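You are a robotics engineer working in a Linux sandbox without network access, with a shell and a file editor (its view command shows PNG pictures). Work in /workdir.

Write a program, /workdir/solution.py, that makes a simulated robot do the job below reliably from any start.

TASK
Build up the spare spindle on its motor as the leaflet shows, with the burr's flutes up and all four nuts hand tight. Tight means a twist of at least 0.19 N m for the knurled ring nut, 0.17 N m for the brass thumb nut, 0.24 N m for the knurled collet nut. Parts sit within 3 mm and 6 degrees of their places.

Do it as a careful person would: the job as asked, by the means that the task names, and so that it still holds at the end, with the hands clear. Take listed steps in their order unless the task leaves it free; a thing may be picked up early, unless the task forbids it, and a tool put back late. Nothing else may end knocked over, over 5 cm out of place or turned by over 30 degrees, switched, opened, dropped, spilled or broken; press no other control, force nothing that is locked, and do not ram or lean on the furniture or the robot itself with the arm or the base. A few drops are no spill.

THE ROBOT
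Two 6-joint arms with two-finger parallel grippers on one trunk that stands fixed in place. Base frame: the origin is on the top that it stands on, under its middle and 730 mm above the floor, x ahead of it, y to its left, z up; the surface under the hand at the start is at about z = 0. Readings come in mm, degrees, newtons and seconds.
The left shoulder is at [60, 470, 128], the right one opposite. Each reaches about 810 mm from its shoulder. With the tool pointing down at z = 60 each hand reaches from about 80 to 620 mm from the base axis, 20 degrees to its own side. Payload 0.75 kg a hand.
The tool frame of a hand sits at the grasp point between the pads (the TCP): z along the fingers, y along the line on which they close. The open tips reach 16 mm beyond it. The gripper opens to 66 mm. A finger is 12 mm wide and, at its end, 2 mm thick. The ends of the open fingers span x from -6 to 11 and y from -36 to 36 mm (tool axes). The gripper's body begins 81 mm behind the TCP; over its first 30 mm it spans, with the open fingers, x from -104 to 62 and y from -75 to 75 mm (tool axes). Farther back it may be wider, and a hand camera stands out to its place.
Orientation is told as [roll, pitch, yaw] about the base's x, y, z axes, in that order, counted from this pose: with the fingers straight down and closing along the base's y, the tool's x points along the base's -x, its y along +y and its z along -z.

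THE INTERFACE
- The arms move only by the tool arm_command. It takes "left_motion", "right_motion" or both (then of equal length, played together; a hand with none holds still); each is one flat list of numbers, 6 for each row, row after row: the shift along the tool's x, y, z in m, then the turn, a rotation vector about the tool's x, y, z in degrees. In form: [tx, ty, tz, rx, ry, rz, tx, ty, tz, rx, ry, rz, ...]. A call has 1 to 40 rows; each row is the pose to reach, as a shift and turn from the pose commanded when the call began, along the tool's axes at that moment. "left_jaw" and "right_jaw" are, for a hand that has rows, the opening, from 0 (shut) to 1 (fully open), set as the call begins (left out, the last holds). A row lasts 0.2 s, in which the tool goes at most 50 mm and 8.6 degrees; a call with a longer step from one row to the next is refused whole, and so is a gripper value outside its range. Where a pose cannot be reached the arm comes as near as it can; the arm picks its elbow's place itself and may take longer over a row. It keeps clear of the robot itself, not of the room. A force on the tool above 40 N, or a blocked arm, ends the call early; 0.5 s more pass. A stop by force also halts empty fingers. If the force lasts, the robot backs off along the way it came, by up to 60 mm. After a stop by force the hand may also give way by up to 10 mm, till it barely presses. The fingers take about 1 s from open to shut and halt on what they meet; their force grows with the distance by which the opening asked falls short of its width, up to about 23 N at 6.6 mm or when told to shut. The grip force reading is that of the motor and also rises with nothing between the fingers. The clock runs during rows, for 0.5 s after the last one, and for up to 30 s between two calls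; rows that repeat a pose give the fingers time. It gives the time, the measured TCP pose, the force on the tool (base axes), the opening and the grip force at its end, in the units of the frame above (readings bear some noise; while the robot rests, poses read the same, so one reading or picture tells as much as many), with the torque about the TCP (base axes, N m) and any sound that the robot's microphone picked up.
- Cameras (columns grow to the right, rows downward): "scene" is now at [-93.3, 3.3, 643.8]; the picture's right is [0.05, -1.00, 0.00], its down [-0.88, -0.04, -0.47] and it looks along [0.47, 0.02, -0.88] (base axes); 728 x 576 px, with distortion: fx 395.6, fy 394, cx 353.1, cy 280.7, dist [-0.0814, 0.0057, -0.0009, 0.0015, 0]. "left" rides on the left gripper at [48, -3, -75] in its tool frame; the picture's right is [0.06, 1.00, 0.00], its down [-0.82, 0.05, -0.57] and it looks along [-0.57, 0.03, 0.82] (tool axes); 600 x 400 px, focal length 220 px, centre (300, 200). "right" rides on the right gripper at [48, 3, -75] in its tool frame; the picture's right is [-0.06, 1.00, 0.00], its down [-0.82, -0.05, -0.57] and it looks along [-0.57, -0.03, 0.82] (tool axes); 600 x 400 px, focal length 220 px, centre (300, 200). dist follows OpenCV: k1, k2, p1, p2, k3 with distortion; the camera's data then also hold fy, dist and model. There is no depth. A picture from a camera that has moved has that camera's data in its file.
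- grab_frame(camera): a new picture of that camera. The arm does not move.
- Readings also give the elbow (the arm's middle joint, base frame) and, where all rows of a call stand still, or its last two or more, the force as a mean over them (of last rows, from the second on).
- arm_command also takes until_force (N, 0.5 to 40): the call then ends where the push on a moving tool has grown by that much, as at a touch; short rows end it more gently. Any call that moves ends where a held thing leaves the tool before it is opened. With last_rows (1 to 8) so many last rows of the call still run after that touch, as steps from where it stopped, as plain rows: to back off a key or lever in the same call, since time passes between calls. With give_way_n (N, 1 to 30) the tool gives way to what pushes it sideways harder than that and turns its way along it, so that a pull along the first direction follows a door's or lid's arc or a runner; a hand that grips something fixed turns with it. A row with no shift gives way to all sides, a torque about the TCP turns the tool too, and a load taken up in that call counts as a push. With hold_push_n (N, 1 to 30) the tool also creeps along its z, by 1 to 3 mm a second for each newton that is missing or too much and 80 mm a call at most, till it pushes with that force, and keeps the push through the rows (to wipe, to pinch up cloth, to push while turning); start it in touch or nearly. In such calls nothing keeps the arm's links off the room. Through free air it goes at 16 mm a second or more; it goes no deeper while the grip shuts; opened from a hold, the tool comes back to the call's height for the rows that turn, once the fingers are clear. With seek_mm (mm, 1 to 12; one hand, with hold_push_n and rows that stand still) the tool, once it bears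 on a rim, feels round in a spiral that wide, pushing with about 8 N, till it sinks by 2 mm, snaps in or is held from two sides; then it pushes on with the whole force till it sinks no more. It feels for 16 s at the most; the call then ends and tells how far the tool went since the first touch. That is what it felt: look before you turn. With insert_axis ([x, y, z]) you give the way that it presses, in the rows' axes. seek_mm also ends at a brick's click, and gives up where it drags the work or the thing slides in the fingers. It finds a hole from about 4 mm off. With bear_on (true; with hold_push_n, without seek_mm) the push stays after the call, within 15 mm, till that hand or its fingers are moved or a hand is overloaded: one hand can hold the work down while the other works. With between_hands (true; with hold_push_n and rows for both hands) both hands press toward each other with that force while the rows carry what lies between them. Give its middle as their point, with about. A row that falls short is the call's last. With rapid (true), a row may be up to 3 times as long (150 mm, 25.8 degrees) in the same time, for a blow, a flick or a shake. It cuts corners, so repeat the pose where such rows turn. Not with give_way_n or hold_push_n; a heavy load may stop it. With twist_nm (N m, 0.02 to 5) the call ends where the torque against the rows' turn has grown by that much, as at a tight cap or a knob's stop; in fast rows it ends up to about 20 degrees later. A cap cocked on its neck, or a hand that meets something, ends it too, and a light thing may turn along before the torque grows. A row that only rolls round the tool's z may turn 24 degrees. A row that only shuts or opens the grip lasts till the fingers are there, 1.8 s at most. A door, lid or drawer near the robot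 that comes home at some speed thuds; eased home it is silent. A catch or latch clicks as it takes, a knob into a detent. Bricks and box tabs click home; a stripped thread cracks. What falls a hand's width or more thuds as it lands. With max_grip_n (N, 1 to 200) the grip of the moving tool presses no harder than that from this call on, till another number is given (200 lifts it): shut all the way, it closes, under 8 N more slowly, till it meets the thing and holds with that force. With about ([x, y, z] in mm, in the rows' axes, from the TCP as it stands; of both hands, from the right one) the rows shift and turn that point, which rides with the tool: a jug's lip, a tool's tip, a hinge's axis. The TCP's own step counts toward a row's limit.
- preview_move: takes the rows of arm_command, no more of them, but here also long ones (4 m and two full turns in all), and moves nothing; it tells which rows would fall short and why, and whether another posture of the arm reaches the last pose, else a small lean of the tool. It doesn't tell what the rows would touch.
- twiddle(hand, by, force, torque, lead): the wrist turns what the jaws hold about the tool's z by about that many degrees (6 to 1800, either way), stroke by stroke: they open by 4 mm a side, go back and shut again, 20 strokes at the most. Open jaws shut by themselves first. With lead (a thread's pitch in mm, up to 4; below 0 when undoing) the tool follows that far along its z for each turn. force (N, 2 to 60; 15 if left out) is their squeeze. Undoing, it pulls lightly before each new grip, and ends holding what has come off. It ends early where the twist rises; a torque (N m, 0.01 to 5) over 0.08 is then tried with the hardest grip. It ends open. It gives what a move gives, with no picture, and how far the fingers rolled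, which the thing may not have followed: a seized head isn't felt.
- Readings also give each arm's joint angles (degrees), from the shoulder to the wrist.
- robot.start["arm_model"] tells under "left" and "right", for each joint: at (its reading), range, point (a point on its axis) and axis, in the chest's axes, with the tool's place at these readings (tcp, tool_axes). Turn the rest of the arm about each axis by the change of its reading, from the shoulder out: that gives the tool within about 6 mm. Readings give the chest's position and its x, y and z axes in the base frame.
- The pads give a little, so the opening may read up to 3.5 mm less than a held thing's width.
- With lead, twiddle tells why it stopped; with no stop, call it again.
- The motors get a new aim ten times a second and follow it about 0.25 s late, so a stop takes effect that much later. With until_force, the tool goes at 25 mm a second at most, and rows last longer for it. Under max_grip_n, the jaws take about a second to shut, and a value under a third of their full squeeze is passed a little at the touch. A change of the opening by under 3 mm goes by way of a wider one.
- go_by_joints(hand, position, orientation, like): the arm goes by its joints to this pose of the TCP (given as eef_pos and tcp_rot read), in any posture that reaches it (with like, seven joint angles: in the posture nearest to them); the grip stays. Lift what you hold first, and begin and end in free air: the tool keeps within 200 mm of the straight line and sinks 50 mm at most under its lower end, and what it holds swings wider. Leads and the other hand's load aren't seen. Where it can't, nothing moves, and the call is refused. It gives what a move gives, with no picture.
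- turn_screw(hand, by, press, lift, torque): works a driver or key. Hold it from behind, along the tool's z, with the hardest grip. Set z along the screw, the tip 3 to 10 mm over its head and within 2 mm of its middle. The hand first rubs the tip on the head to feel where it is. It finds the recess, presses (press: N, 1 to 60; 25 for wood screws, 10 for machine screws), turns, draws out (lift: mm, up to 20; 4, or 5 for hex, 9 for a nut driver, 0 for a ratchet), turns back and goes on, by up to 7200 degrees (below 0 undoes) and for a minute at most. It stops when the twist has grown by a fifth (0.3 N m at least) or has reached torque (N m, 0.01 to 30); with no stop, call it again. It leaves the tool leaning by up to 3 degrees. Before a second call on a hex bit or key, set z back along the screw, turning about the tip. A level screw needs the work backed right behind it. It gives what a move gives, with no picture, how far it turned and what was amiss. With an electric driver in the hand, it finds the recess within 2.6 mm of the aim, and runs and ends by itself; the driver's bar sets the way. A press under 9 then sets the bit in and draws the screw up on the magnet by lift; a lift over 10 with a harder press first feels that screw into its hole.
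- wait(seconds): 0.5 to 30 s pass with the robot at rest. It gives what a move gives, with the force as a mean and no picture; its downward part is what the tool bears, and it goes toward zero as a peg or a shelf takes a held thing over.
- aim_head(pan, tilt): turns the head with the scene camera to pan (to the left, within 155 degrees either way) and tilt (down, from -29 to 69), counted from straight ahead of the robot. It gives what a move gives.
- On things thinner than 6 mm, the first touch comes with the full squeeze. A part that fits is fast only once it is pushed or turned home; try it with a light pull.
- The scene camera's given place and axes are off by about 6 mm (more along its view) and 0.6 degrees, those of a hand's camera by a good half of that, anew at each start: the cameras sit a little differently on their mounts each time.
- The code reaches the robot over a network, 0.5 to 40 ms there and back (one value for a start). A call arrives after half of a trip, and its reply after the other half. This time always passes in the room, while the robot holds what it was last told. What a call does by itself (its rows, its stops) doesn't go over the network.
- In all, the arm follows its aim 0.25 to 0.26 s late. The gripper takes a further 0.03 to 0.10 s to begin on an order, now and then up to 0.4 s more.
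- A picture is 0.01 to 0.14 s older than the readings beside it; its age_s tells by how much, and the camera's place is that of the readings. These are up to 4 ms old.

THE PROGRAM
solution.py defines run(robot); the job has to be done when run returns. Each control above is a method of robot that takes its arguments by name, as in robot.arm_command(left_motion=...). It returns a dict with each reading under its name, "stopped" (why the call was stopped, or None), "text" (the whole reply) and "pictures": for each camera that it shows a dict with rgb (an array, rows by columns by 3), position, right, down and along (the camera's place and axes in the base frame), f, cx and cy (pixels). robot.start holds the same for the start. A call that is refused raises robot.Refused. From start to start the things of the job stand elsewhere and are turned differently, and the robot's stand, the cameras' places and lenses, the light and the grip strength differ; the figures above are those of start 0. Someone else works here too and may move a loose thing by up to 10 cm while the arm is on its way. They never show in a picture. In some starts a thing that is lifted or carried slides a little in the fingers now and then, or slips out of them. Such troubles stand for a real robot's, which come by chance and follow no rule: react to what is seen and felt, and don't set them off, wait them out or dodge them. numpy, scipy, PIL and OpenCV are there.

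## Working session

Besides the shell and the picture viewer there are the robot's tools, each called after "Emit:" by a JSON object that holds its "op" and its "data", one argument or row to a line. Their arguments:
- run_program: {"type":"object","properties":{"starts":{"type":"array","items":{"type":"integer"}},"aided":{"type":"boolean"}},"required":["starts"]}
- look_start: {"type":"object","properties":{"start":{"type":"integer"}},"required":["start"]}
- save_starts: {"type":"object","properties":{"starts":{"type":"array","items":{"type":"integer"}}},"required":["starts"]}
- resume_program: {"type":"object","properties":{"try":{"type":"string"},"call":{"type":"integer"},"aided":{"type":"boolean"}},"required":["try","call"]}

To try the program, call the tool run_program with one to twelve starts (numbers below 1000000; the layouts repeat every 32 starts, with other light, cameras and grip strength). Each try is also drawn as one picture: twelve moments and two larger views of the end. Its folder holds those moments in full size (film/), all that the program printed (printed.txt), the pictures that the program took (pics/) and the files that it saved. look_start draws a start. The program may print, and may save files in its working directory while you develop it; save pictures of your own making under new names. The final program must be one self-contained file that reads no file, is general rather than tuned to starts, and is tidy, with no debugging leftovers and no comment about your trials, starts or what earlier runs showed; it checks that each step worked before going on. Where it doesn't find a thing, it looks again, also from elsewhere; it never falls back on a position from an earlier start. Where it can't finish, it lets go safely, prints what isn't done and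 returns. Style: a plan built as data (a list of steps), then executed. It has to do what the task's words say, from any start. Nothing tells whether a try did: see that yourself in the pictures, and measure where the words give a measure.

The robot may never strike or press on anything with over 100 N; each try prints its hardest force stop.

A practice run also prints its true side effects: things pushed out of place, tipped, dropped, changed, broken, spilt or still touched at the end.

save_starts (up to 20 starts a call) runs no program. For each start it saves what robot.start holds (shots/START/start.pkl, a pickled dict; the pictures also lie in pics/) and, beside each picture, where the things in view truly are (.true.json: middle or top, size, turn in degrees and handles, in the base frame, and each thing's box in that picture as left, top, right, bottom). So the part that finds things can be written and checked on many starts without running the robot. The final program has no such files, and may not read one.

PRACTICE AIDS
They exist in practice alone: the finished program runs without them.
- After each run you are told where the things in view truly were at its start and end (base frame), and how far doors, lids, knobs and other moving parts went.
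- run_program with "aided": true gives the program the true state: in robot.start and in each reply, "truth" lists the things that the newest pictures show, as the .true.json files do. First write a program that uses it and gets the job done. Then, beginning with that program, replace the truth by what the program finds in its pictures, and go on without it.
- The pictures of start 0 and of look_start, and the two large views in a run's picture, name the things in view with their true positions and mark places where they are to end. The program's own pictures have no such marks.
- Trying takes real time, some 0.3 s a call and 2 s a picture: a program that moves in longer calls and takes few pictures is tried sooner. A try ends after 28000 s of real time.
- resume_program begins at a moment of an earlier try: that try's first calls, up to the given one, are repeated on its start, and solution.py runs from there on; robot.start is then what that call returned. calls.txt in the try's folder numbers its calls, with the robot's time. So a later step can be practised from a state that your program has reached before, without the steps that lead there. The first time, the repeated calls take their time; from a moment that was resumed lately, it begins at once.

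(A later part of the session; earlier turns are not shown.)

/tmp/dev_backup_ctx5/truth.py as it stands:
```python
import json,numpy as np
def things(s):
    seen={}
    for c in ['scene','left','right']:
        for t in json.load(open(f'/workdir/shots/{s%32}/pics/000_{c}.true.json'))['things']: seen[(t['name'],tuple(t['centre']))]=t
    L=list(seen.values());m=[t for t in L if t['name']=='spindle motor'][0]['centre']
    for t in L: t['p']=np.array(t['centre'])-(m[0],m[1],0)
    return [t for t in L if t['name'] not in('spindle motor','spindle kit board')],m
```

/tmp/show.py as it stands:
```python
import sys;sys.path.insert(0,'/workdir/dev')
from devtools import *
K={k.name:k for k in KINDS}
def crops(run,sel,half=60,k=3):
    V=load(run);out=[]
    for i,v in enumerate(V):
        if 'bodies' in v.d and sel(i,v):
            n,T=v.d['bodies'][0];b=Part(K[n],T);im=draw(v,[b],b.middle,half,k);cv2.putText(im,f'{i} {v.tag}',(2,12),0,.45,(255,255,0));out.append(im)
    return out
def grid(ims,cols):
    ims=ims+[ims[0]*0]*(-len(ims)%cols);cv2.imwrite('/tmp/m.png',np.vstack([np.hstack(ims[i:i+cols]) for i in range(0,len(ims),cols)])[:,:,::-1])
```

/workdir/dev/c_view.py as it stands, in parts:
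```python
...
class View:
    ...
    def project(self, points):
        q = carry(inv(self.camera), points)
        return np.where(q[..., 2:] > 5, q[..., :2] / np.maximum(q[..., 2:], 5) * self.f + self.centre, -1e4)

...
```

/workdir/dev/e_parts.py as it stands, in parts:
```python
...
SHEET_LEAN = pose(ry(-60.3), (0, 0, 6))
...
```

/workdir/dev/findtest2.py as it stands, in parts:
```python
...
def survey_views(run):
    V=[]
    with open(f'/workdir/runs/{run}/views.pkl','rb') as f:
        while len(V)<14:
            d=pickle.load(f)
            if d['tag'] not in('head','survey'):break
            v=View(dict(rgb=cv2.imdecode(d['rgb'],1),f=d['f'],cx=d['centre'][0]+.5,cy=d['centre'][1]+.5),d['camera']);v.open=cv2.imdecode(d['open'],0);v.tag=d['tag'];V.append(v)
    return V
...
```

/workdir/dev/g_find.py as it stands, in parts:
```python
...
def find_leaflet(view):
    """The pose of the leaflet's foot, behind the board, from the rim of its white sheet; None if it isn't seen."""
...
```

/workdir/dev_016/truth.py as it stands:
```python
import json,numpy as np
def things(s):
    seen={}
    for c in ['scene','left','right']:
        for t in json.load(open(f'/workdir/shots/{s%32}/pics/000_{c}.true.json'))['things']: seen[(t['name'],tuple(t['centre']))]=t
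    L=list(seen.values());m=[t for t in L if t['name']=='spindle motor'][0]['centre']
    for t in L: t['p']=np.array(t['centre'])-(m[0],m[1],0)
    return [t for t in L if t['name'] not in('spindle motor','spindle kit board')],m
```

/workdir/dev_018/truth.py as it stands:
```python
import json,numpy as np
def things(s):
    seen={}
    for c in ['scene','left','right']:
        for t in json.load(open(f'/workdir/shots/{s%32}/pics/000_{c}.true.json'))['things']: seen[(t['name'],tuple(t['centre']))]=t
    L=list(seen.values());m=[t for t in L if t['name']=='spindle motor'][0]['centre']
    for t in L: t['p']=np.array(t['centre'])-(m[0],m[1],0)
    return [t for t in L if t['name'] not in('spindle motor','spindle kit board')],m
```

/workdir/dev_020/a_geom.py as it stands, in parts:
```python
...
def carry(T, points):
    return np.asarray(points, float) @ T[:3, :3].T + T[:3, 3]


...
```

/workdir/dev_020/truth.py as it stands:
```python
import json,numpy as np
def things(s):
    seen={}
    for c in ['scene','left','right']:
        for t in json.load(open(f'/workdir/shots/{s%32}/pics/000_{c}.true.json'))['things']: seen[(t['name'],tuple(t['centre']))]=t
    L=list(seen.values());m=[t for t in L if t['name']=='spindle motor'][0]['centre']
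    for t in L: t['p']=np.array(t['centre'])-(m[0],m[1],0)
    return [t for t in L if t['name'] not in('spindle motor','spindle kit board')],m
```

```bash
cd /workdir; for s in 101 107 108 113 117 120 16 20 23; do echo "-- $s"; /tmp/L 020 $s | awk '/^==/{if(o)print h, o; h=$2" "$3;o=""} /^ W/{if($2!="0.1"||$3=="STOP")o=o sprintf(" %s%s%s", substr($2,2,4), $3=="STOP"?"!":"~", $4)} END{print h,o}' | cut -c1-190; done
```

```text
-- 101
knurled ring  .1!33 .205!5 .26!6 .205!3
brass thumb  .1!73 .150!8 ~-129
brass thumb  .1!244 .185!4 .240~18 .240!15 .240!16 .185!2
brass thumb  .1!10 .185!15 .185!3 .240!5 .185!2
knurled collet  .1!51 .255!4 .31!2 .255!1
-- 107
knurled ring  .1!38 .205!6 .26!3 .205!3
brass thumb  .1!5 .150!17 .150!4 ~-129
brass thumb  .1!17 .185!26 .185!3 .240!5 .185!1
brass thumb  .1!37 .185~31 .185!19 .185!2 .240!7 .185!3
knurled collet  .1!53 .255!4 .31!1 .255!1
-- 108
knurled ring  .1!45 .205!4 .26!4 .205!3
brass thumb  .1!51 .150!6 ~-129
brass thumb  .1!252 .185!9 .240~20 .185!5
brass thumb  .1!9 .185~31 .185!22 .185!3 .240!6 .185!2
knurled collet  .1!52 .255!9 .31!4 .255!2
-- 113
knurled ring  .1!32 .205!9 .26!6 .205!3
brass thumb  .1!25 .150!14 .150!4 ~-130
brass thumb  .1!146 .185!4 .240!4 .185!3
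brass thumb  .1!8 .185~31 .185!23 .185!4 .240!7 .185!2
knurled collet  .1!53 .255!5 .31!1 .255!1
-- 117
knurled ring  .1!33 .205!4 .26!8 .205!3
brass thumb  .1!255 .150!17 .150!3 ~-129
brass thumb  .1!259 .185!11 .240!7 .185!17 .185!17 .185!18 .185!18
brass thumb  .1!9 .185~31 .185~31 .185!9 .240!15 .240!4 .185!1
knurled collet  .1!49 .255!4 .31!3 .255!3
-- 120
knurled ring  .1!49 .205!5 .26!6 .205!3
brass thumb  .1!44 .150!4 ~-129
brass thumb  .1!253 .185!5 .240!6 .185!8
brass thumb  .1!11 .185~30 .185!13 .240!12 .240!4 .185!2
knurled collet  .1!57 .255!10 .31!5 .255!2
-- 16
knurled ring  .1!48 .205!6 .26!4 .205!3
brass thumb  .1!30 .150!24 .150!4 ~-129
brass thumb  .1!245 .185!2 .240~19 .240~18 .240~18 .185!27 .185!2
brass thumb  .1!7 .185!23 .185!4 .240!9 .185!2
knurled collet  .1!77 .255!3 .31!2 .255!1
-- 20
knurled ring  .1!89 .205!4 .26!4 .205!3
brass thumb  .1!61 .150!15 .150!7 ~-130
brass thumb  .1!255 .185!3 .240!4 .185!5
brass thumb  .1!7 .185~31 .185!14 .240!10 .185!2
knurled collet  .1!51 .255!18 .255!3 .31!3 .255!1
-- 23
knurled ring  .1!36 .205!4 .26!5 .205!3
brass thumb  .1!85 .150!5 ~-129
brass thumb  .1!235 .185!26 .185!6 .240~19 .240~19 .240~19 .185!6
brass thumb  .1!9 .185!31 .185!4 .240!8 .185!2
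knurled collet  .1!68 .255!14 .255!3 .31!2 .255!2
```

```bash
cd /workdir; cat > /tmp/leaf.py <<'E'
import sys;sys.path.insert(0,'/workdir/dev');sys.path.insert(0,'/tmp');sys.argv=sys.argv[:1]
from findtest2 import *
from show import grid
import glob
ims=[]
for r in ['020_start101','020_start107','020_start108','020_start113','020_start117','020_start120','020_start122','020_start16','020_start23','019_start3','018_start9','016_start1']:
    V=survey_views(r);L=find_leaflet([v for v in V if v.tag=='head'][-1]);S=L@SHEET_LEAN
    u,w=np.meshgrid(np.linspace(210,-210,525),np.linspace(297,0,371));P=carry(S,np.stack([w,u,0*u],-1))
    v=[v for v in V if v.tag=='head'][-1]
    ims.append(cv2.remap(v.rgb,v.project(P).astype(np.float32),None,cv2.INTER_CUBIC))
grid(ims,3)
E
python /tmp/leaf.py
```

```text
(no output)
```

View /tmp/m.png

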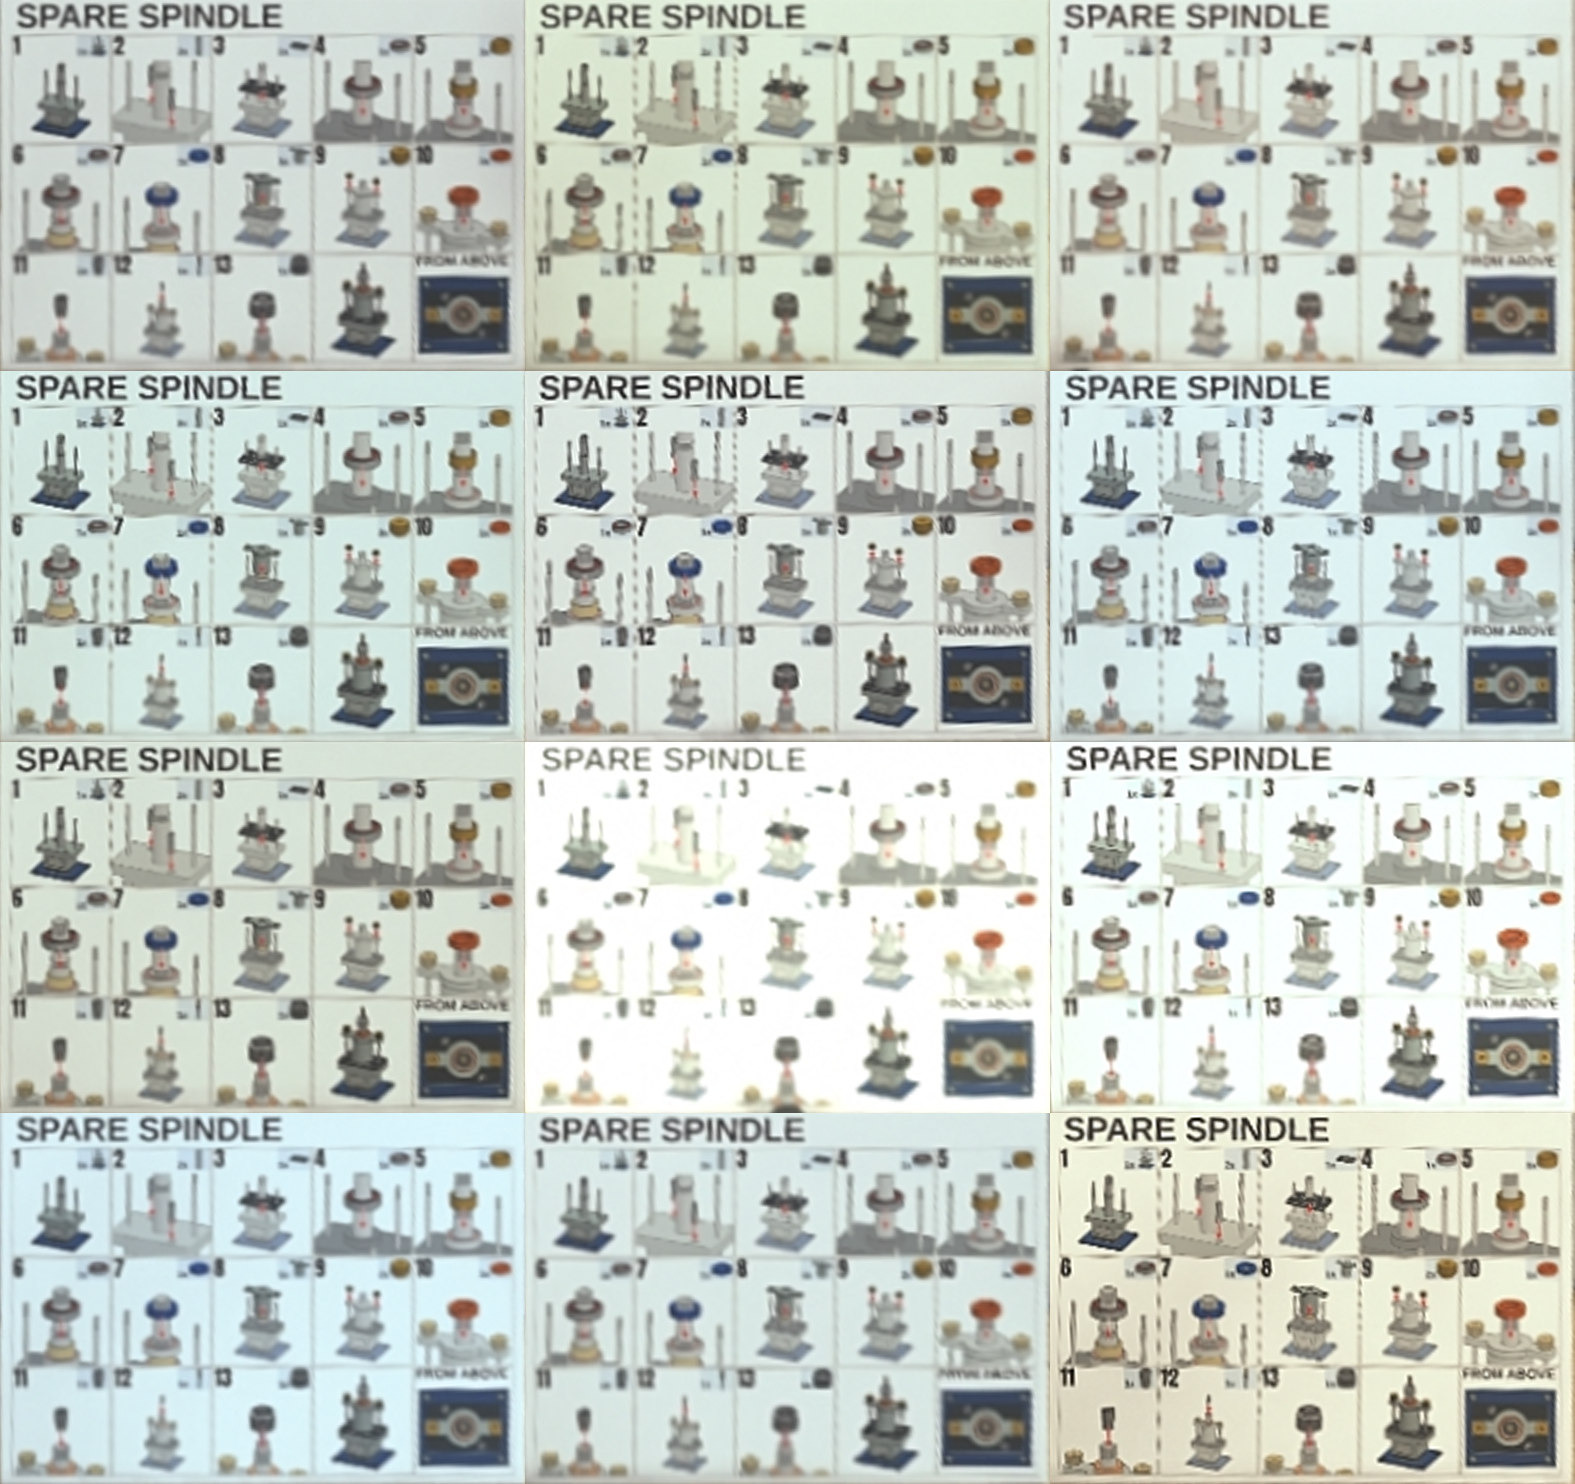

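```bash
cd /workdir && ls && wc -l dev/*.py
```

```text
__pycache__
dev
dev_016
dev_018
dev_020
mont.py
pics
runs
shots
solution.py
start0
tab.py
tab2.py
   101 dev/a_geom.py
   222 dev/b_shape.py
    17 dev/build.py
   187 dev/c_view.py
   385 dev/d_arm.py
    10 dev/data.py
    90 dev/devtools.py
   113 dev/e_parts.py
    14 dev/edit.py
    70 dev/exp_seq.py
   146 dev/f_plan.py
    20 dev/findtest.py
    26 dev/findtest2.py
    15 dev/fittest.py
   245 dev/g_find.py
   225 dev/h_grip.py
   251 dev/i_bench.py
   413 dev/j_work.py
    44 dev/k_main.py
    77 dev/kin0.py
    28 dev/mreplay.py
    48 dev/plantest.py
    17 dev/replay.py
    22 dev/resid.py
    51 dev/shapefit.py
     8 dev/truth.py
    21 dev/why.py
  2866 total
```

```bash
cd /workdir && export OPENBLAS_NUM_THREADS=1 && cat dev/build.py && (timeout 280 python dev/plantest.py 28 2>&1 | tail -30) 
```

```text
"""build.py dev|final [steps] -> /workdir/solution.py"""
import sys,re,os
os.chdir('/workdir/dev')
F='a_geom b_shape c_view d_arm e_parts f_plan g_find h_grip i_bench j_work k_main'.split()
def text(dev):
    out=[]
    for f in F:
        L=[l for l in open(f+'.py').read().split('\n') if not re.match(r'from [a-k]_\w+ import \*',l) and (dev or not l.endswith('# dev'))]
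        out.append('\n'.join(L).strip('\n'))
    return re.sub(r'\n{4,}','\n\n\n','\n\n\n'.join(out))+'\n'
if sys.argv[1]=='final':
    open('/workdir/solution.py','w').write(text(False))
else:
    d=open('devtools.py').read();d=d[:d.index('def seed(b)')]
    d='\n'.join(l for l in d.split('\n') if not l.startswith(('from k_main','import a_geom','sys.path.insert')))
    extra=open(sys.argv[2]).read() if len(sys.argv)>2 else ''
    open('/workdir/solution.py','w').write(text(True)+d+open('runner.txt').read()+extra)
28   ball bearing        [-213.  308.] 0 NONE
28   nose housing        [-206.  170.] 90 | l c9.0 lean 50 world 40
28   brass thumb nut     [ 156. -201.] 0 | r c5.6 lean 10 world 10 to [-183. -132.] 0 | l c0.0 lean -0 world 0
  missing brass thumb nut
28   spring collet       [159. -95.] 84 | r c17.1 lean 60 world 24 to [ -87. -204.] 0 | l c1.9 lean 30 world 30
layout 28 -290.0 89
```

```bash
cd /workdir && cat dev/k_main.py dev/j_work.py
```

```text
from j_work import *

# ---------------------------------------------------------------- the job

ON_SHAFT = (SHAFT_TOP, SHAFT_STEP)
EITHER_END = range(0, 360, 180)
THUMB_THREAD = Thread(pitch=1.0, home=180, twist=0.17, clear=6.5, slack=2.8, at_once=True)

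PLAN = [
    Step(DOWEL, Place(DOWEL_HOLES[0], 82, (FLANGE,))),
    Step(DOWEL, Place(DOWEL_HOLES[1], 82, (FLANGE,))),
    Step(SHIELD, Place((0, 0), FLANGE, (SHAFT_TOP, STUD_TOP, SHAFT_STEP, 112), turns=EITHER_END)),
    Step(BEARING, Place((0, 0), 116, ON_SHAFT)),
    Step(SPACER, Place((0, 0), 128, ON_SHAFT)),
    Step(BEARING, Place((0, 0), 144, ON_SHAFT)),
    Step(RING_NUT, Place((0, 0), 161, ON_SHAFT), Thread(pitch=1.5, home=156, twist=0.19, clear=4.5, slack=2.2)),
    Step(HOUSING, Place((0, 0), 104, (SHAFT_TOP, 156, 148, 128, 116), guide=30, turns=EITHER_END)),
    Step(THUMB_NUT, Place(STUDS[0], 186, (STUD_TOP,)), THUMB_THREAD, snug=True),
    Step(THUMB_NUT, Place(STUDS[1], 186, (STUD_TOP,)), THUMB_THREAD),
    Step(THUMB_NUT, Place(STUDS[0], 186, (STUD_TOP,)), THUMB_THREAD),
    Step(DUST_RING, Place((0, 0), 180, (SHAFT_TOP,))),
    Step(COLLET, Place((0, 0), 201.8, (SHAFT_TOP,))),
    Step(BURR, Place((0, 0), 200.8, (228.5,))),
    Step(COLLET_NUT, Place((0, 0), 212.5, (263, 243, SHAFT_TOP), guide=20),
         Thread(pitch=1.5, home=207.7, twist=0.24, clear=7, slack=3.5)),
]


def run(robot):
    fitter, to_do = None, list(PLAN)
    try:
        fitter = Fitter(robot)
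        fitter.take_stock()
        while to_do:
            fitter.carry_out(to_do[0])
            del to_do[0]
    except (Trouble, robot.Refused) as trouble:
        print(f"Stopped: {trouble}.")
    if fitter:
        fitter.stand_clear()
    if to_do:
        print("Not done: " + ", ".join(dict.fromkeys(step.kind.name for step in to_do)) + ".")
    else:
        print("The spindle is built up.")
from i_bench import *

# ---------------------------------------------------------------- handling parts

STROKE = 130.0            # the wrist rolls so far to either side when it turns a nut
PADS = shift(0, 0, TIP - 4)
DRAG = 0.1                # a nut that takes more twist than this, in N m, has met something
SPARE_TWIST = 0.015       # a nut has to bear so much more than counts as tight
MORE_TWIST = 0.07         # and it is given so much more, if the pads hold


@dataclass
class Thread:
    pitch: float
    home: float               # the height of the nut's foot when it is tight
    twist: float              # the least that counts as tight, in N m
    clear: float              # by which the fingertips stay above the nut's foot
    slack: float              # by which that may be missed
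    at_once: bool = False     # the nut is held from above and turned before it is let go


@dataclass
class Step:
    kind: Kind
    place: Place
    thread: Thread = None
    snug: bool = False        # the nut is only run down and eased again, so that it doesn't tilt what it holds

    @property
    def leans(self):
        return {0: 0.0} if self.thread and self.thread.at_once else EASY_LEANS

    def is_seated(self, part):
        if part is None or part.tilt > 6:
            return False
        x, y, z = carry(inv(self.place.pose()), part.T[:3, 3])
        return math.hypot(x, y) < 4 and (self.thread.home - self.place.seat if self.thread else 0) - 6 < z < 2.3


def fit_held(view, tool, load, covers, ledges=()):
    """The pose of a held part, which may have slid or pivoted between the pads, and the share of its edges found.

    If it stands on one of the ledges, that tells its distance better than the picture does.
    """
    body, into = Body(load.shape, tool @ load.T), inv(load.T) @ PADS
    slides, options = np.array([(x, 0, z) for x in range(-4, 5) for z in range(-8, 9)], float), []
    for pivot in range(-32, 33, 4):
        held = Body(load.shape, tool @ PADS @ pose(ry(pivot)) @ inv(into))
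        steps = slides @ (inv(tool) @ held.T)[:3, :3]
        scores = evidence(held, [view], covers, np.c_[steps, 0 * steps])
        scores = scores - abs(scores.max()) * (0.02 * norm(slides, axis=1) + 0.01 * abs(pivot))
        options.append((scores.max(), held.T @ shift(*steps[scores.argmax()])))
    fits = []
    for start, favour in ((body.T, 0.05), (max(options, key=lambda option: option[0])[1], 0.0)):
        x, _, z, _, pivot, _ = np.abs(between(PADS, inv(tool) @ start @ into))
        spread = spread_about(spread_of(0.5 + x / 2, 0.3, 0.7 + z / 2, 0.8, 1.5 + pivot, 1), into)
        found = fit(body, [view], spread, covers, (3, 3, 2, 1.5, 1.5), start, 2)
        fits.append((found.share + favour - 0.006 * pivot, found, spread))
    log('   fits', *[(between(PADS, inv(tool) @ f.T @ into).round(1).tolist(), round(f.share, 2)) for _, f, _ in fits], round(view.share, 2))  # dev
    _, found, spread = max(fits, key=lambda entry: entry[0])
    T = found.T
    for ledge in ledges:
        if abs(T[2, 3] - ledge) < 6:
            doubt, rate = np.linalg.inv(0.3 * found.sharpness + np.linalg.inv(4 * spread)), np.r_[T[2, :3], 0, 0, 0]
            T = nudged(T, doubt @ rate * (ledge - 0.3 - T[2, 3]) / (rate @ doubt @ rate + 0.6 ** 2))
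    return T, found.share


def seen_in_place(view, step, covers, least):
    """The part as a picture shows it at its place, on its seat or caught above it; None if it isn't there."""
    place, options = step.place, []
    seats = np.linspace(step.thread.home if step.thread else place.seat, place.seat, 3 if step.thread else 1)
    for z in np.r_[seats, np.arange(place.seat + 4, place.top + 5, 6)]:
        spread = spread_of(0.75, 0.75, 1.25, 2, 2, 1.5) * (1 if z in seats else 6)
        found = fit(Body(step.kind.shape, place.pose(0, z)), [view], spread, covers, (4, 3, 2, 1.5, 1.5), spacing=2)
        options.append((found.share * (found.count > 15) + 0.1 * (z in seats), found.T))
    share, T = max(options, key=lambda option: option[0])
    log('  sits', round(options[0][0], 2), round(share, 2), T[:3, 3], round(angle(T[:3, 2], UP), 1))  # dev
    keep(view, 'after', bodies=[(step.kind.name, T)])  # dev
    return Part(step.kind, T, flat=False) if share > least else None


class Fitter(Bench):
    """Takes the parts and fits them."""

    def carry_out(self, step):
        """Does one step, over again where something goes amiss, until the part is known to be in its place."""
        step, tried, troubles = replace(step, place=replace(step.place, base=self.motor)), [], []
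        log('==', step.kind.name, self.now())  # dev
        begun = next((part for part in self.built()[1:] if part.kind is step.kind and step.is_seated(part)), None)
        if begun:
            begun.fitted = False
        while len(troubles) < 10:
            try:
                offered = begun or any(grip.place is step.place for grip in tried)
                part = offered and (self.look_again(step) if troubles else begun) or self.put_on(step, tried)
                if step.thread:
                    part = self.do_up(step, part)
                part.T, part.fitted = step.place.pose(0, step.thread and step.thread.home), True
                return
            except Trouble as trouble:
                log('  TROUBLE', trouble, self.now())  # dev
                troubles.append(trouble)
                self.recover()
                if sum(isinstance(other, Hopeless) for other in troubles) > 1:
                    break
        raise Trouble(f"the {step.kind.name} could not be fitted ({troubles[-1]})")

    def put_on(self, step, tried):
        """Seats a part, by way of the bench where it first has to be taken another way round."""
        self.settle_motor()
        for _ in range(6):
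            part, shunned = self.fetchable(step.kind, step.place.at), [grip.take for grip in tried]
            grip = plan_grip(part, step.place, step.leans, self.arms.values(), self.bodies(part), shunned)
            if grip is None:
                part, grip = self.make_room(part, shunned)
            log('  grip', part.kind.name, grip.arm.hand, round(grip.cost, 1), 'lean', round(angle(grip.hold[:3, 2], -UP)), grip.hold[:3, 3], 'to', np.round(grip.place.at), round(grip.place.stance[2, 2]), grip.arm.joints(grip.take).round(), grip.arm.joints(grip.place.pose(grip.spin) @ inv(grip.hold)).round())  # dev
            tried.append(grip)
            self.take(part, grip)
            part = self.lower(grip.arm, grip.place, grip.spin)
            if grip.place is not step.place:
                self.let_go(grip.arm, part)
                continue
            if not (step.thread and step.thread.at_once and step.is_seated(part)):
                self.let_go(grip.arm, part)
                part = self.confirm(grip.arm, step, part)
            part.T = step.place.pose()
            return part
        raise Trouble(f"the {step.kind.name} cannot be taken the right way round")

    def make_room(self, part, shunned):
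        """The nearest loose neighbour of a part that cannot be taken, and a grip that brings it to a free spot."""
        for other in sorted(self.loose(), key=lambda other: norm(other.middle - part.middle)):
            if other is not part and norm(other.middle - part.middle) < 130 and (other := self.inspect(other)):
                places = self.parking(other.kind, self.bodies(other))
                if grip := choose_grip(other, places, self.arms.values(), self.bodies(other), ALL_LEANS | WIDE_LEANS, shunned):
                    return other, grip
        raise Hopeless(f"there is no way to take the {part.kind.name}")

    def parking(self, kind, bodies):
        places = standing_places(kind, self.arms.values(), bodies)
        for side in lying_places(kind, self.arms.values(), bodies) if kind is not SHIELD else ():
            side.cost = -3 if kind is BURR else 3
            places.append(side)
        return places

    # -- checking

    def confirm(self, arm, step, part):
        """Looks whether a part that has just been let go sits in its place; gives it as it is seen."""
        seen = seen_in_place(self.look(arm, at_motor=True), step, self.built(), 0.53)
        log('      ', true(self, part.kind, part.middle), self.now())  # dev
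        self.forget(part)
        if seen is None:
            raise Lost(f"the {part.kind.name} is not on the motor")
        self.parts.append(seen)
        if not step.is_seated(seen):
            raise Trouble(f"the {part.kind.name} does not sit right")
        return seen

    def look_again(self, step):
        """After a mishap: the part, if it sits in its place all the same."""
        there = Part(step.kind, step.place.pose())
        for arm in sorted(self.arms.values(), key=lambda arm: norm(there.middle - arm.foot[:3, 3])):
            noted = [part for part in self.loose(step.kind) if norm((part.middle - there.middle)[:2]) < 15]
            for view in self.look_at(arm, there.middle, heading(there.middle - arm.foot[:3, 3]), 30, 160, but=noted):
                seen = seen_in_place(view, step, self.built(), 0.55 if noted else 0.73)
                log('      ', true(self, there.kind, there.middle), self.now())  # dev
                self.parts = [part for part in self.parts if part not in noted] + [seen] * (seen is not None)
                return seen if step.is_seated(seen) else None
        return None

    # -- after a mishap

    def recover(self):
        """Brings the hands back to a known state: empty, open and in free air."""
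        for arm in self.arms.values():
            with contextlib.suppress(Trouble):
                if arm.load and arm.gap < arm.load.kind.width - 6:
                    arm.load = None
                if arm.load:
                    self.put_aside(arm)
                elif arm.jaw < JAW:
                    self.withdraw(arm)

    def put_aside(self, arm):
        kind = arm.load.kind
        self.lift(arm)
        way = best_put(arm, kind, arm.load.T, self.parking(kind, self.bodies()), Obstacles(self.bodies()))
        self.let_go(arm, self.lower(arm, *way[1:]) if way else Part(kind, arm.tool @ arm.load.T))

    def stand_clear(self):
        with contextlib.suppress(Trouble, self.robot.Refused):
            self.recover()
            self.rest()

    # -- taking

    def take(self, part, grip):
        arm, kind = grip.arm, part.kind
        self.go(arm, arm.joints(grip.take @ shift(z=-BACK_OFF)))
        view = self.look(arm)
        seen = refined(Part(kind, part.T, part.flat), [view], self.built(), 1.2, 2.0)
        log('  close', round(view.share, 2), between(part.T, seen.T), round(seen.share, 2), true(self, kind, part.middle))  # dev
        keep(view, 'close', bodies=[(kind.name, seen.T)])  # dev
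        if seen.share < (0.38 if kind.width > 10 else 0.3):
            self.forget(part)
            raise Lost(f"the {kind.name} is not where it was")
        turned = swing(part.T[:3, 2], seen.T[:3, 2]) if kind.round else seen.T[:3, :3] @ part.T[:3, :3].T
        take = shift(*seen.middle) @ pose(turned) @ shift(*-part.middle) @ grip.take
        part.T = seen.T
        if arm.glide(take @ shift(z=-9), jaw=grip.opening) or arm.glide(take, 4):
            raise Trouble(f"the hand met something on its way to the {kind.name}")
        arm.settle(take, 0.9, 2)
        log('  at', between(take, arm.tool), arm.force)  # dev
        arm.set_jaw(0, 2)
        log('  shut', arm.gap, between(take, arm.tool))  # dev
        if not arm.grips(kind):
            arm.set_jaw(grip.opening, 2)
            raise Trouble(f"the {kind.name} is not between the fingers")
        self.forget(part)
        arm.load = Part(kind, inv(arm.tool) @ take @ grip.hold)
        arm.load.T[1, 3] = grip.hold[1, 3]
        self.lift(arm)

    def lift(self, arm):
        """Draws the held part straight up, off the bench or off the motor."""
        foot = (arm.tool @ arm.load.T)[:3, 3]
        top = max(carry(body.T, body.shape.high)[2] for body in self.built())
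        rise = top + 8 - foot[2] if norm(foot[:2] - self.motor.T[:2, 3]) < 8 else 0 if foot[2] > SHAFT_TOP else LIFT
        while rise > 0 and joint_room(arm.rough_joints(shift(z=rise) @ arm.tool)) < 0:
            rise -= 3
        if rise > 0:
            arm.glide(shift(z=rise) @ arm.tool, 7)

    # -- putting

    def measure_held(self, arm, ledges=()):
        """Finds anew how the hand holds its part."""
        load = arm.load
        view = self.look(arm, between_fingers=load.kind.round)
        tool = view.camera @ inv(arm.mount)
        T, share = fit_held(view, tool, load, self.built(), ledges)
        log('   held foot', T[:3, 3], 'mid', carry(T, load.shape.middle), round(angle(T[:3, 2], UP), 1), true(self, load.kind, T[:3, 3]))  # dev
        keep(view, 'hand', bodies=[(load.kind.name, T)], prior=load.T, tool=tool)  # dev
        if share < 0.25 and not arm.grips(load.kind):
            arm.load = None
            raise Lost(f"the {load.kind.name} is not in the fingers")
        load.T = inv(tool) @ T

    def lower(self, arm, place, spin):
        """Brings the held part over a place and down to its seat, or as far as it goes; tells where it is."""
        load, planned = arm.load, arm.load.T
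        self.go(arm, arm.joints(place.pose(spin, place.top + 18) @ inv(load.T)))
        self.measure_held(arm)
        if norm(between(planned, load.T)) > 6:
            way = best_put(arm, load.kind, load.T, [place], Obstacles(self.bodies()))
            if way is None and place.ledges:
                raise Trouble(f"the {load.kind.name} has slid in the fingers")
            if way and abs(wrap(way[2] - spin)) > 12:
                spin = way[2]
            self.go(arm, arm.joints(place.pose(spin, place.top + 18) @ inv(load.T)))
            self.measure_held(arm)
        arm.glide(place.pose(spin, place.top + 11) @ inv(load.T), 5)
        slim = load.kind.width < 25
        for attempt in itertools.count():
            z = self.feel_down(arm, place, spin)
            if z < place.seat - 3 and place.ledges:
                self.measure_held(arm)
                x, y, z = (arm.tool @ load.T - place.pose(spin, 0))[:3, 3]
                if z < place.seat - 3.5 or math.hypot(x, y) > 3.5:
                    raise Trouble(f"the {load.kind.name} has missed its place")
            if z < place.seat + 2.2 or z < min(place.ledges, default=np.inf) - 6 and (slim or z < place.seat + 9 or attempt > 1):
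                break
            if attempt > 3 and z < place.top - 6:
                break
            if attempt > 3:
                raise Trouble(f"the {load.kind.name} does not go into its place")
            self.measure_held(arm, place.ledges if slim else ())
            z = (arm.tool @ load.T)[2, 3]
            if z < place.seat + 1.5:
                break
            arm.glide(place.pose(spin, z + 4) @ inv(load.T), 3, free=False)
            arm.steer(carry(load.T, (0, 0, place.guide)), carry(place.pose(spin), (0, 0, place.guide))[:2])
            log('   peck', round((arm.tool @ load.T)[2, 3], 1))  # dev
        return Part(load.kind, arm.tool @ load.T)

    @staticmethod
    def feel_down(arm, place, spin):
        """Sinks the held part, in short steps wherever it may catch, till it bears on something; tells at what height."""
        guide, xy = carry(arm.load.T, (0, 0, place.guide)), carry(place.pose(spin), (0, 0, place.guide))[:2]
        z, stalls = (arm.tool @ arm.load.T)[2, 3], 0.0
        for _ in range(120):
            ledge = max([ledge for ledge in place.ledges if ledge < z + 4] + [place.seat])
            if z > ledge + 14 and not stalls:
                arm.glide(place.pose(spin, ledge + 9) @ inv(arm.load.T), 5, free=False, until_force=8)
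            else:
                depth = np.clip(z - place.seat + 1, 1.6, 2.5) + 1.5 * math.ceil(stalls)
                arm.glide(shift(z=-depth) @ arm.steered(guide, xy), free=z > place.top + 5)
            before, z = z, (arm.tool @ arm.load.T)[2, 3]
            log('   down', round(before - z, 1), carry(arm.tool, guide)[:2] - xy, round(z, 1), arm.force, round(angle((arm.tool @ arm.load.T)[:3, 2], UP), 1))  # dev
            stalls = stalls + (1 if arm.presses else 0.4) if before - z < 0.5 else 0
            in_mouth = any(0.9 < ledge - z < 3.5 for ledge in place.ledges) and arm.load.kind.width < 10
            if stalls > (0.9 if z < place.seat + 1.5 else 3.9 if in_mouth else 1.9) or z < place.seat - 4:
                break
        return z

    def let_go(self, arm, part):
        arm.load = None
        self.parts.append(part)
        arm.set_jaw(opening_for(part.kind), 2)
        self.withdraw(arm)

    def withdraw(self, arm):
        """Backs the empty hand away and opens it."""
        if arm.jaw == 0:
            arm.set_jaw(arm.gap + 8, 2)
        arm.glide(way_out(arm, arm.tool, 2 * round(arm.gap / 2), self.bodies()), 7, free=False)
        arm.set_jaw(JAW, 2)

    # -- nuts

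    def do_up(self, step, nut):
        """Turns a seated nut down till it is tight, or snug; gives it as it then sits."""
        if arm := next((arm for arm in self.arms.values() if arm.load), None):
            arm.load = None
            self.parts.append(nut)
        else:
            arm = self.reach_for_nut(step, nut)
        done = self.screw(arm, step, nut)
        counted_home = nut.T[2, 3] < step.thread.home + 1.8
        if done and step.snug:
            self.stroke(arm, step, nut, -STROKE)
        arm.set_jaw(nut.kind.width + 7)
        arm.roll(-arm.q[5])
        self.withdraw(arm)
        if counted_home:
            self.look(arm, at_motor=True)
        else:
            nut = self.confirm(arm, step, nut)
        log('      ', true(self, nut.kind, nut.middle), self.now())  # dev
        if not done or nut.T[2, 3] > step.thread.home + 2.5:
            raise Trouble(f"the {nut.kind.name} does not get tight")
        return nut

    def reach_for_nut(self, step, nut):
        """Brings the open hand that reaches best round a nut, pointing straight down."""
        def round_it(arm):
            at = step.place.pose(0, nut.T[2, 3] + step.thread.clear + TIP)[:3, 3]
            return facing(heading(at - arm.foot[:3, 3]), 0, at)

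        self.settle_motor()
        arm = min(self.arms.values(), key=lambda arm: strain(arm, round_it(arm)))
        self.go(arm, arm.joints(way_out(arm, round_it(arm), nut.kind.width + 12, self.bodies())))
        self.look(arm)
        arm.set_jaw(nut.kind.width + 12)
        if arm.glide(round_it(arm), 6):
            raise Trouble(f"the hand met something on its way to the {nut.kind.name}")
        return arm

    def screw(self, arm, step, nut):
        """Runs a nut down with the hand that stands round it, and tightens it; tells whether it bore the twist."""
        thread, eased = step.thread, 0
        if arm.jaw == 0 and angle(arm.tool[:3, 2], -UP) < 3:
            self.turn_nut(arm, step, nut, STROKE - arm.q[5], twist_nm=DRAG)
        for _ in range(round(180 * (step.place.seat - thread.home) / thread.pitch / STROKE) + 8):
            if self.stroke(arm, step, nut, 2 * STROKE, twist_nm=DRAG) is None:
                continue
            if not self.bears(arm, step, nut, 1.5 * DRAG if step.snug else thread.twist + SPARE_TWIST, 8):
                continue
            if nut.T[2, 3] > thread.home + 3 and eased < 1:
                eased += 1
                self.stroke(arm, step, nut, -2 * STROKE)
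                continue
            if step.snug:
                return True
            self.bears(arm, step, nut, thread.twist + MORE_TWIST, 3, 20)
            if self.bears(arm, step, nut, thread.twist + SPARE_TWIST, 4):
                return True
        return False

    def bears(self, arm, step, nut, twist, strokes, degrees=32):
        """Turns a nut on slowly, in short strokes, till it bears this twist almost at once; tells whether it did."""
        for k in range(strokes):
            bound_after = self.stroke(arm, step, nut, degrees, pace=4, twist_nm=twist)
            if bound_after is None and arm.twist < 0.7 * DRAG:
                break
            if bound_after is not None and bound_after < 12 + 3 * k:
                return True
        return False

    def stroke(self, arm, step, nut, degrees, **options):
        """Grips a nut anew, with the tool on its axis and the wrist rolled back as far as needed, and turns it."""
        arm.set_jaw(nut.kind.width + 7)
        back = np.clip(arm.q[5], max(-STROKE, -STROKE - degrees), min(STROKE, STROKE - degrees)) - arm.q[5]
        if abs(back) > 2:
            arm.roll(back)
        arm.hover(step.place.pose(0, nut.T[2, 3] + step.thread.clear)[:3, 3], step.thread.slack)
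        arm.set_jaw(0)
        if not arm.grips(nut.kind):
            self.forget(nut)
            raise Lost(f"the {nut.kind.name} is not between the fingers")
        return self.turn_nut(arm, step, nut, degrees, **options)

    @staticmethod
    def turn_nut(arm, step, nut, degrees, **options):
        """Turns the nut in the jaws, on or off; tells after how many degrees it bound, if it did."""
        began, thread = arm.q[5], step.thread
        stopped = arm.roll(degrees, **options)
        turned = arm.q[5] - began
        nut.T = step.place.pose(0, np.clip(nut.T[2, 3] - thread.pitch * turned / 360, thread.home, step.place.seat))
        log('  W', options.get('twist_nm', 0), 'STOP' if stopped else 'ran', round(turned), round(nut.T[2, 3], 1), (carry(arm.tool, (0, 0, TIP)) - nut.T[:3, 3]).round(1), arm.gap, arm.twist)  # dev
        return turned if stopped else None
```

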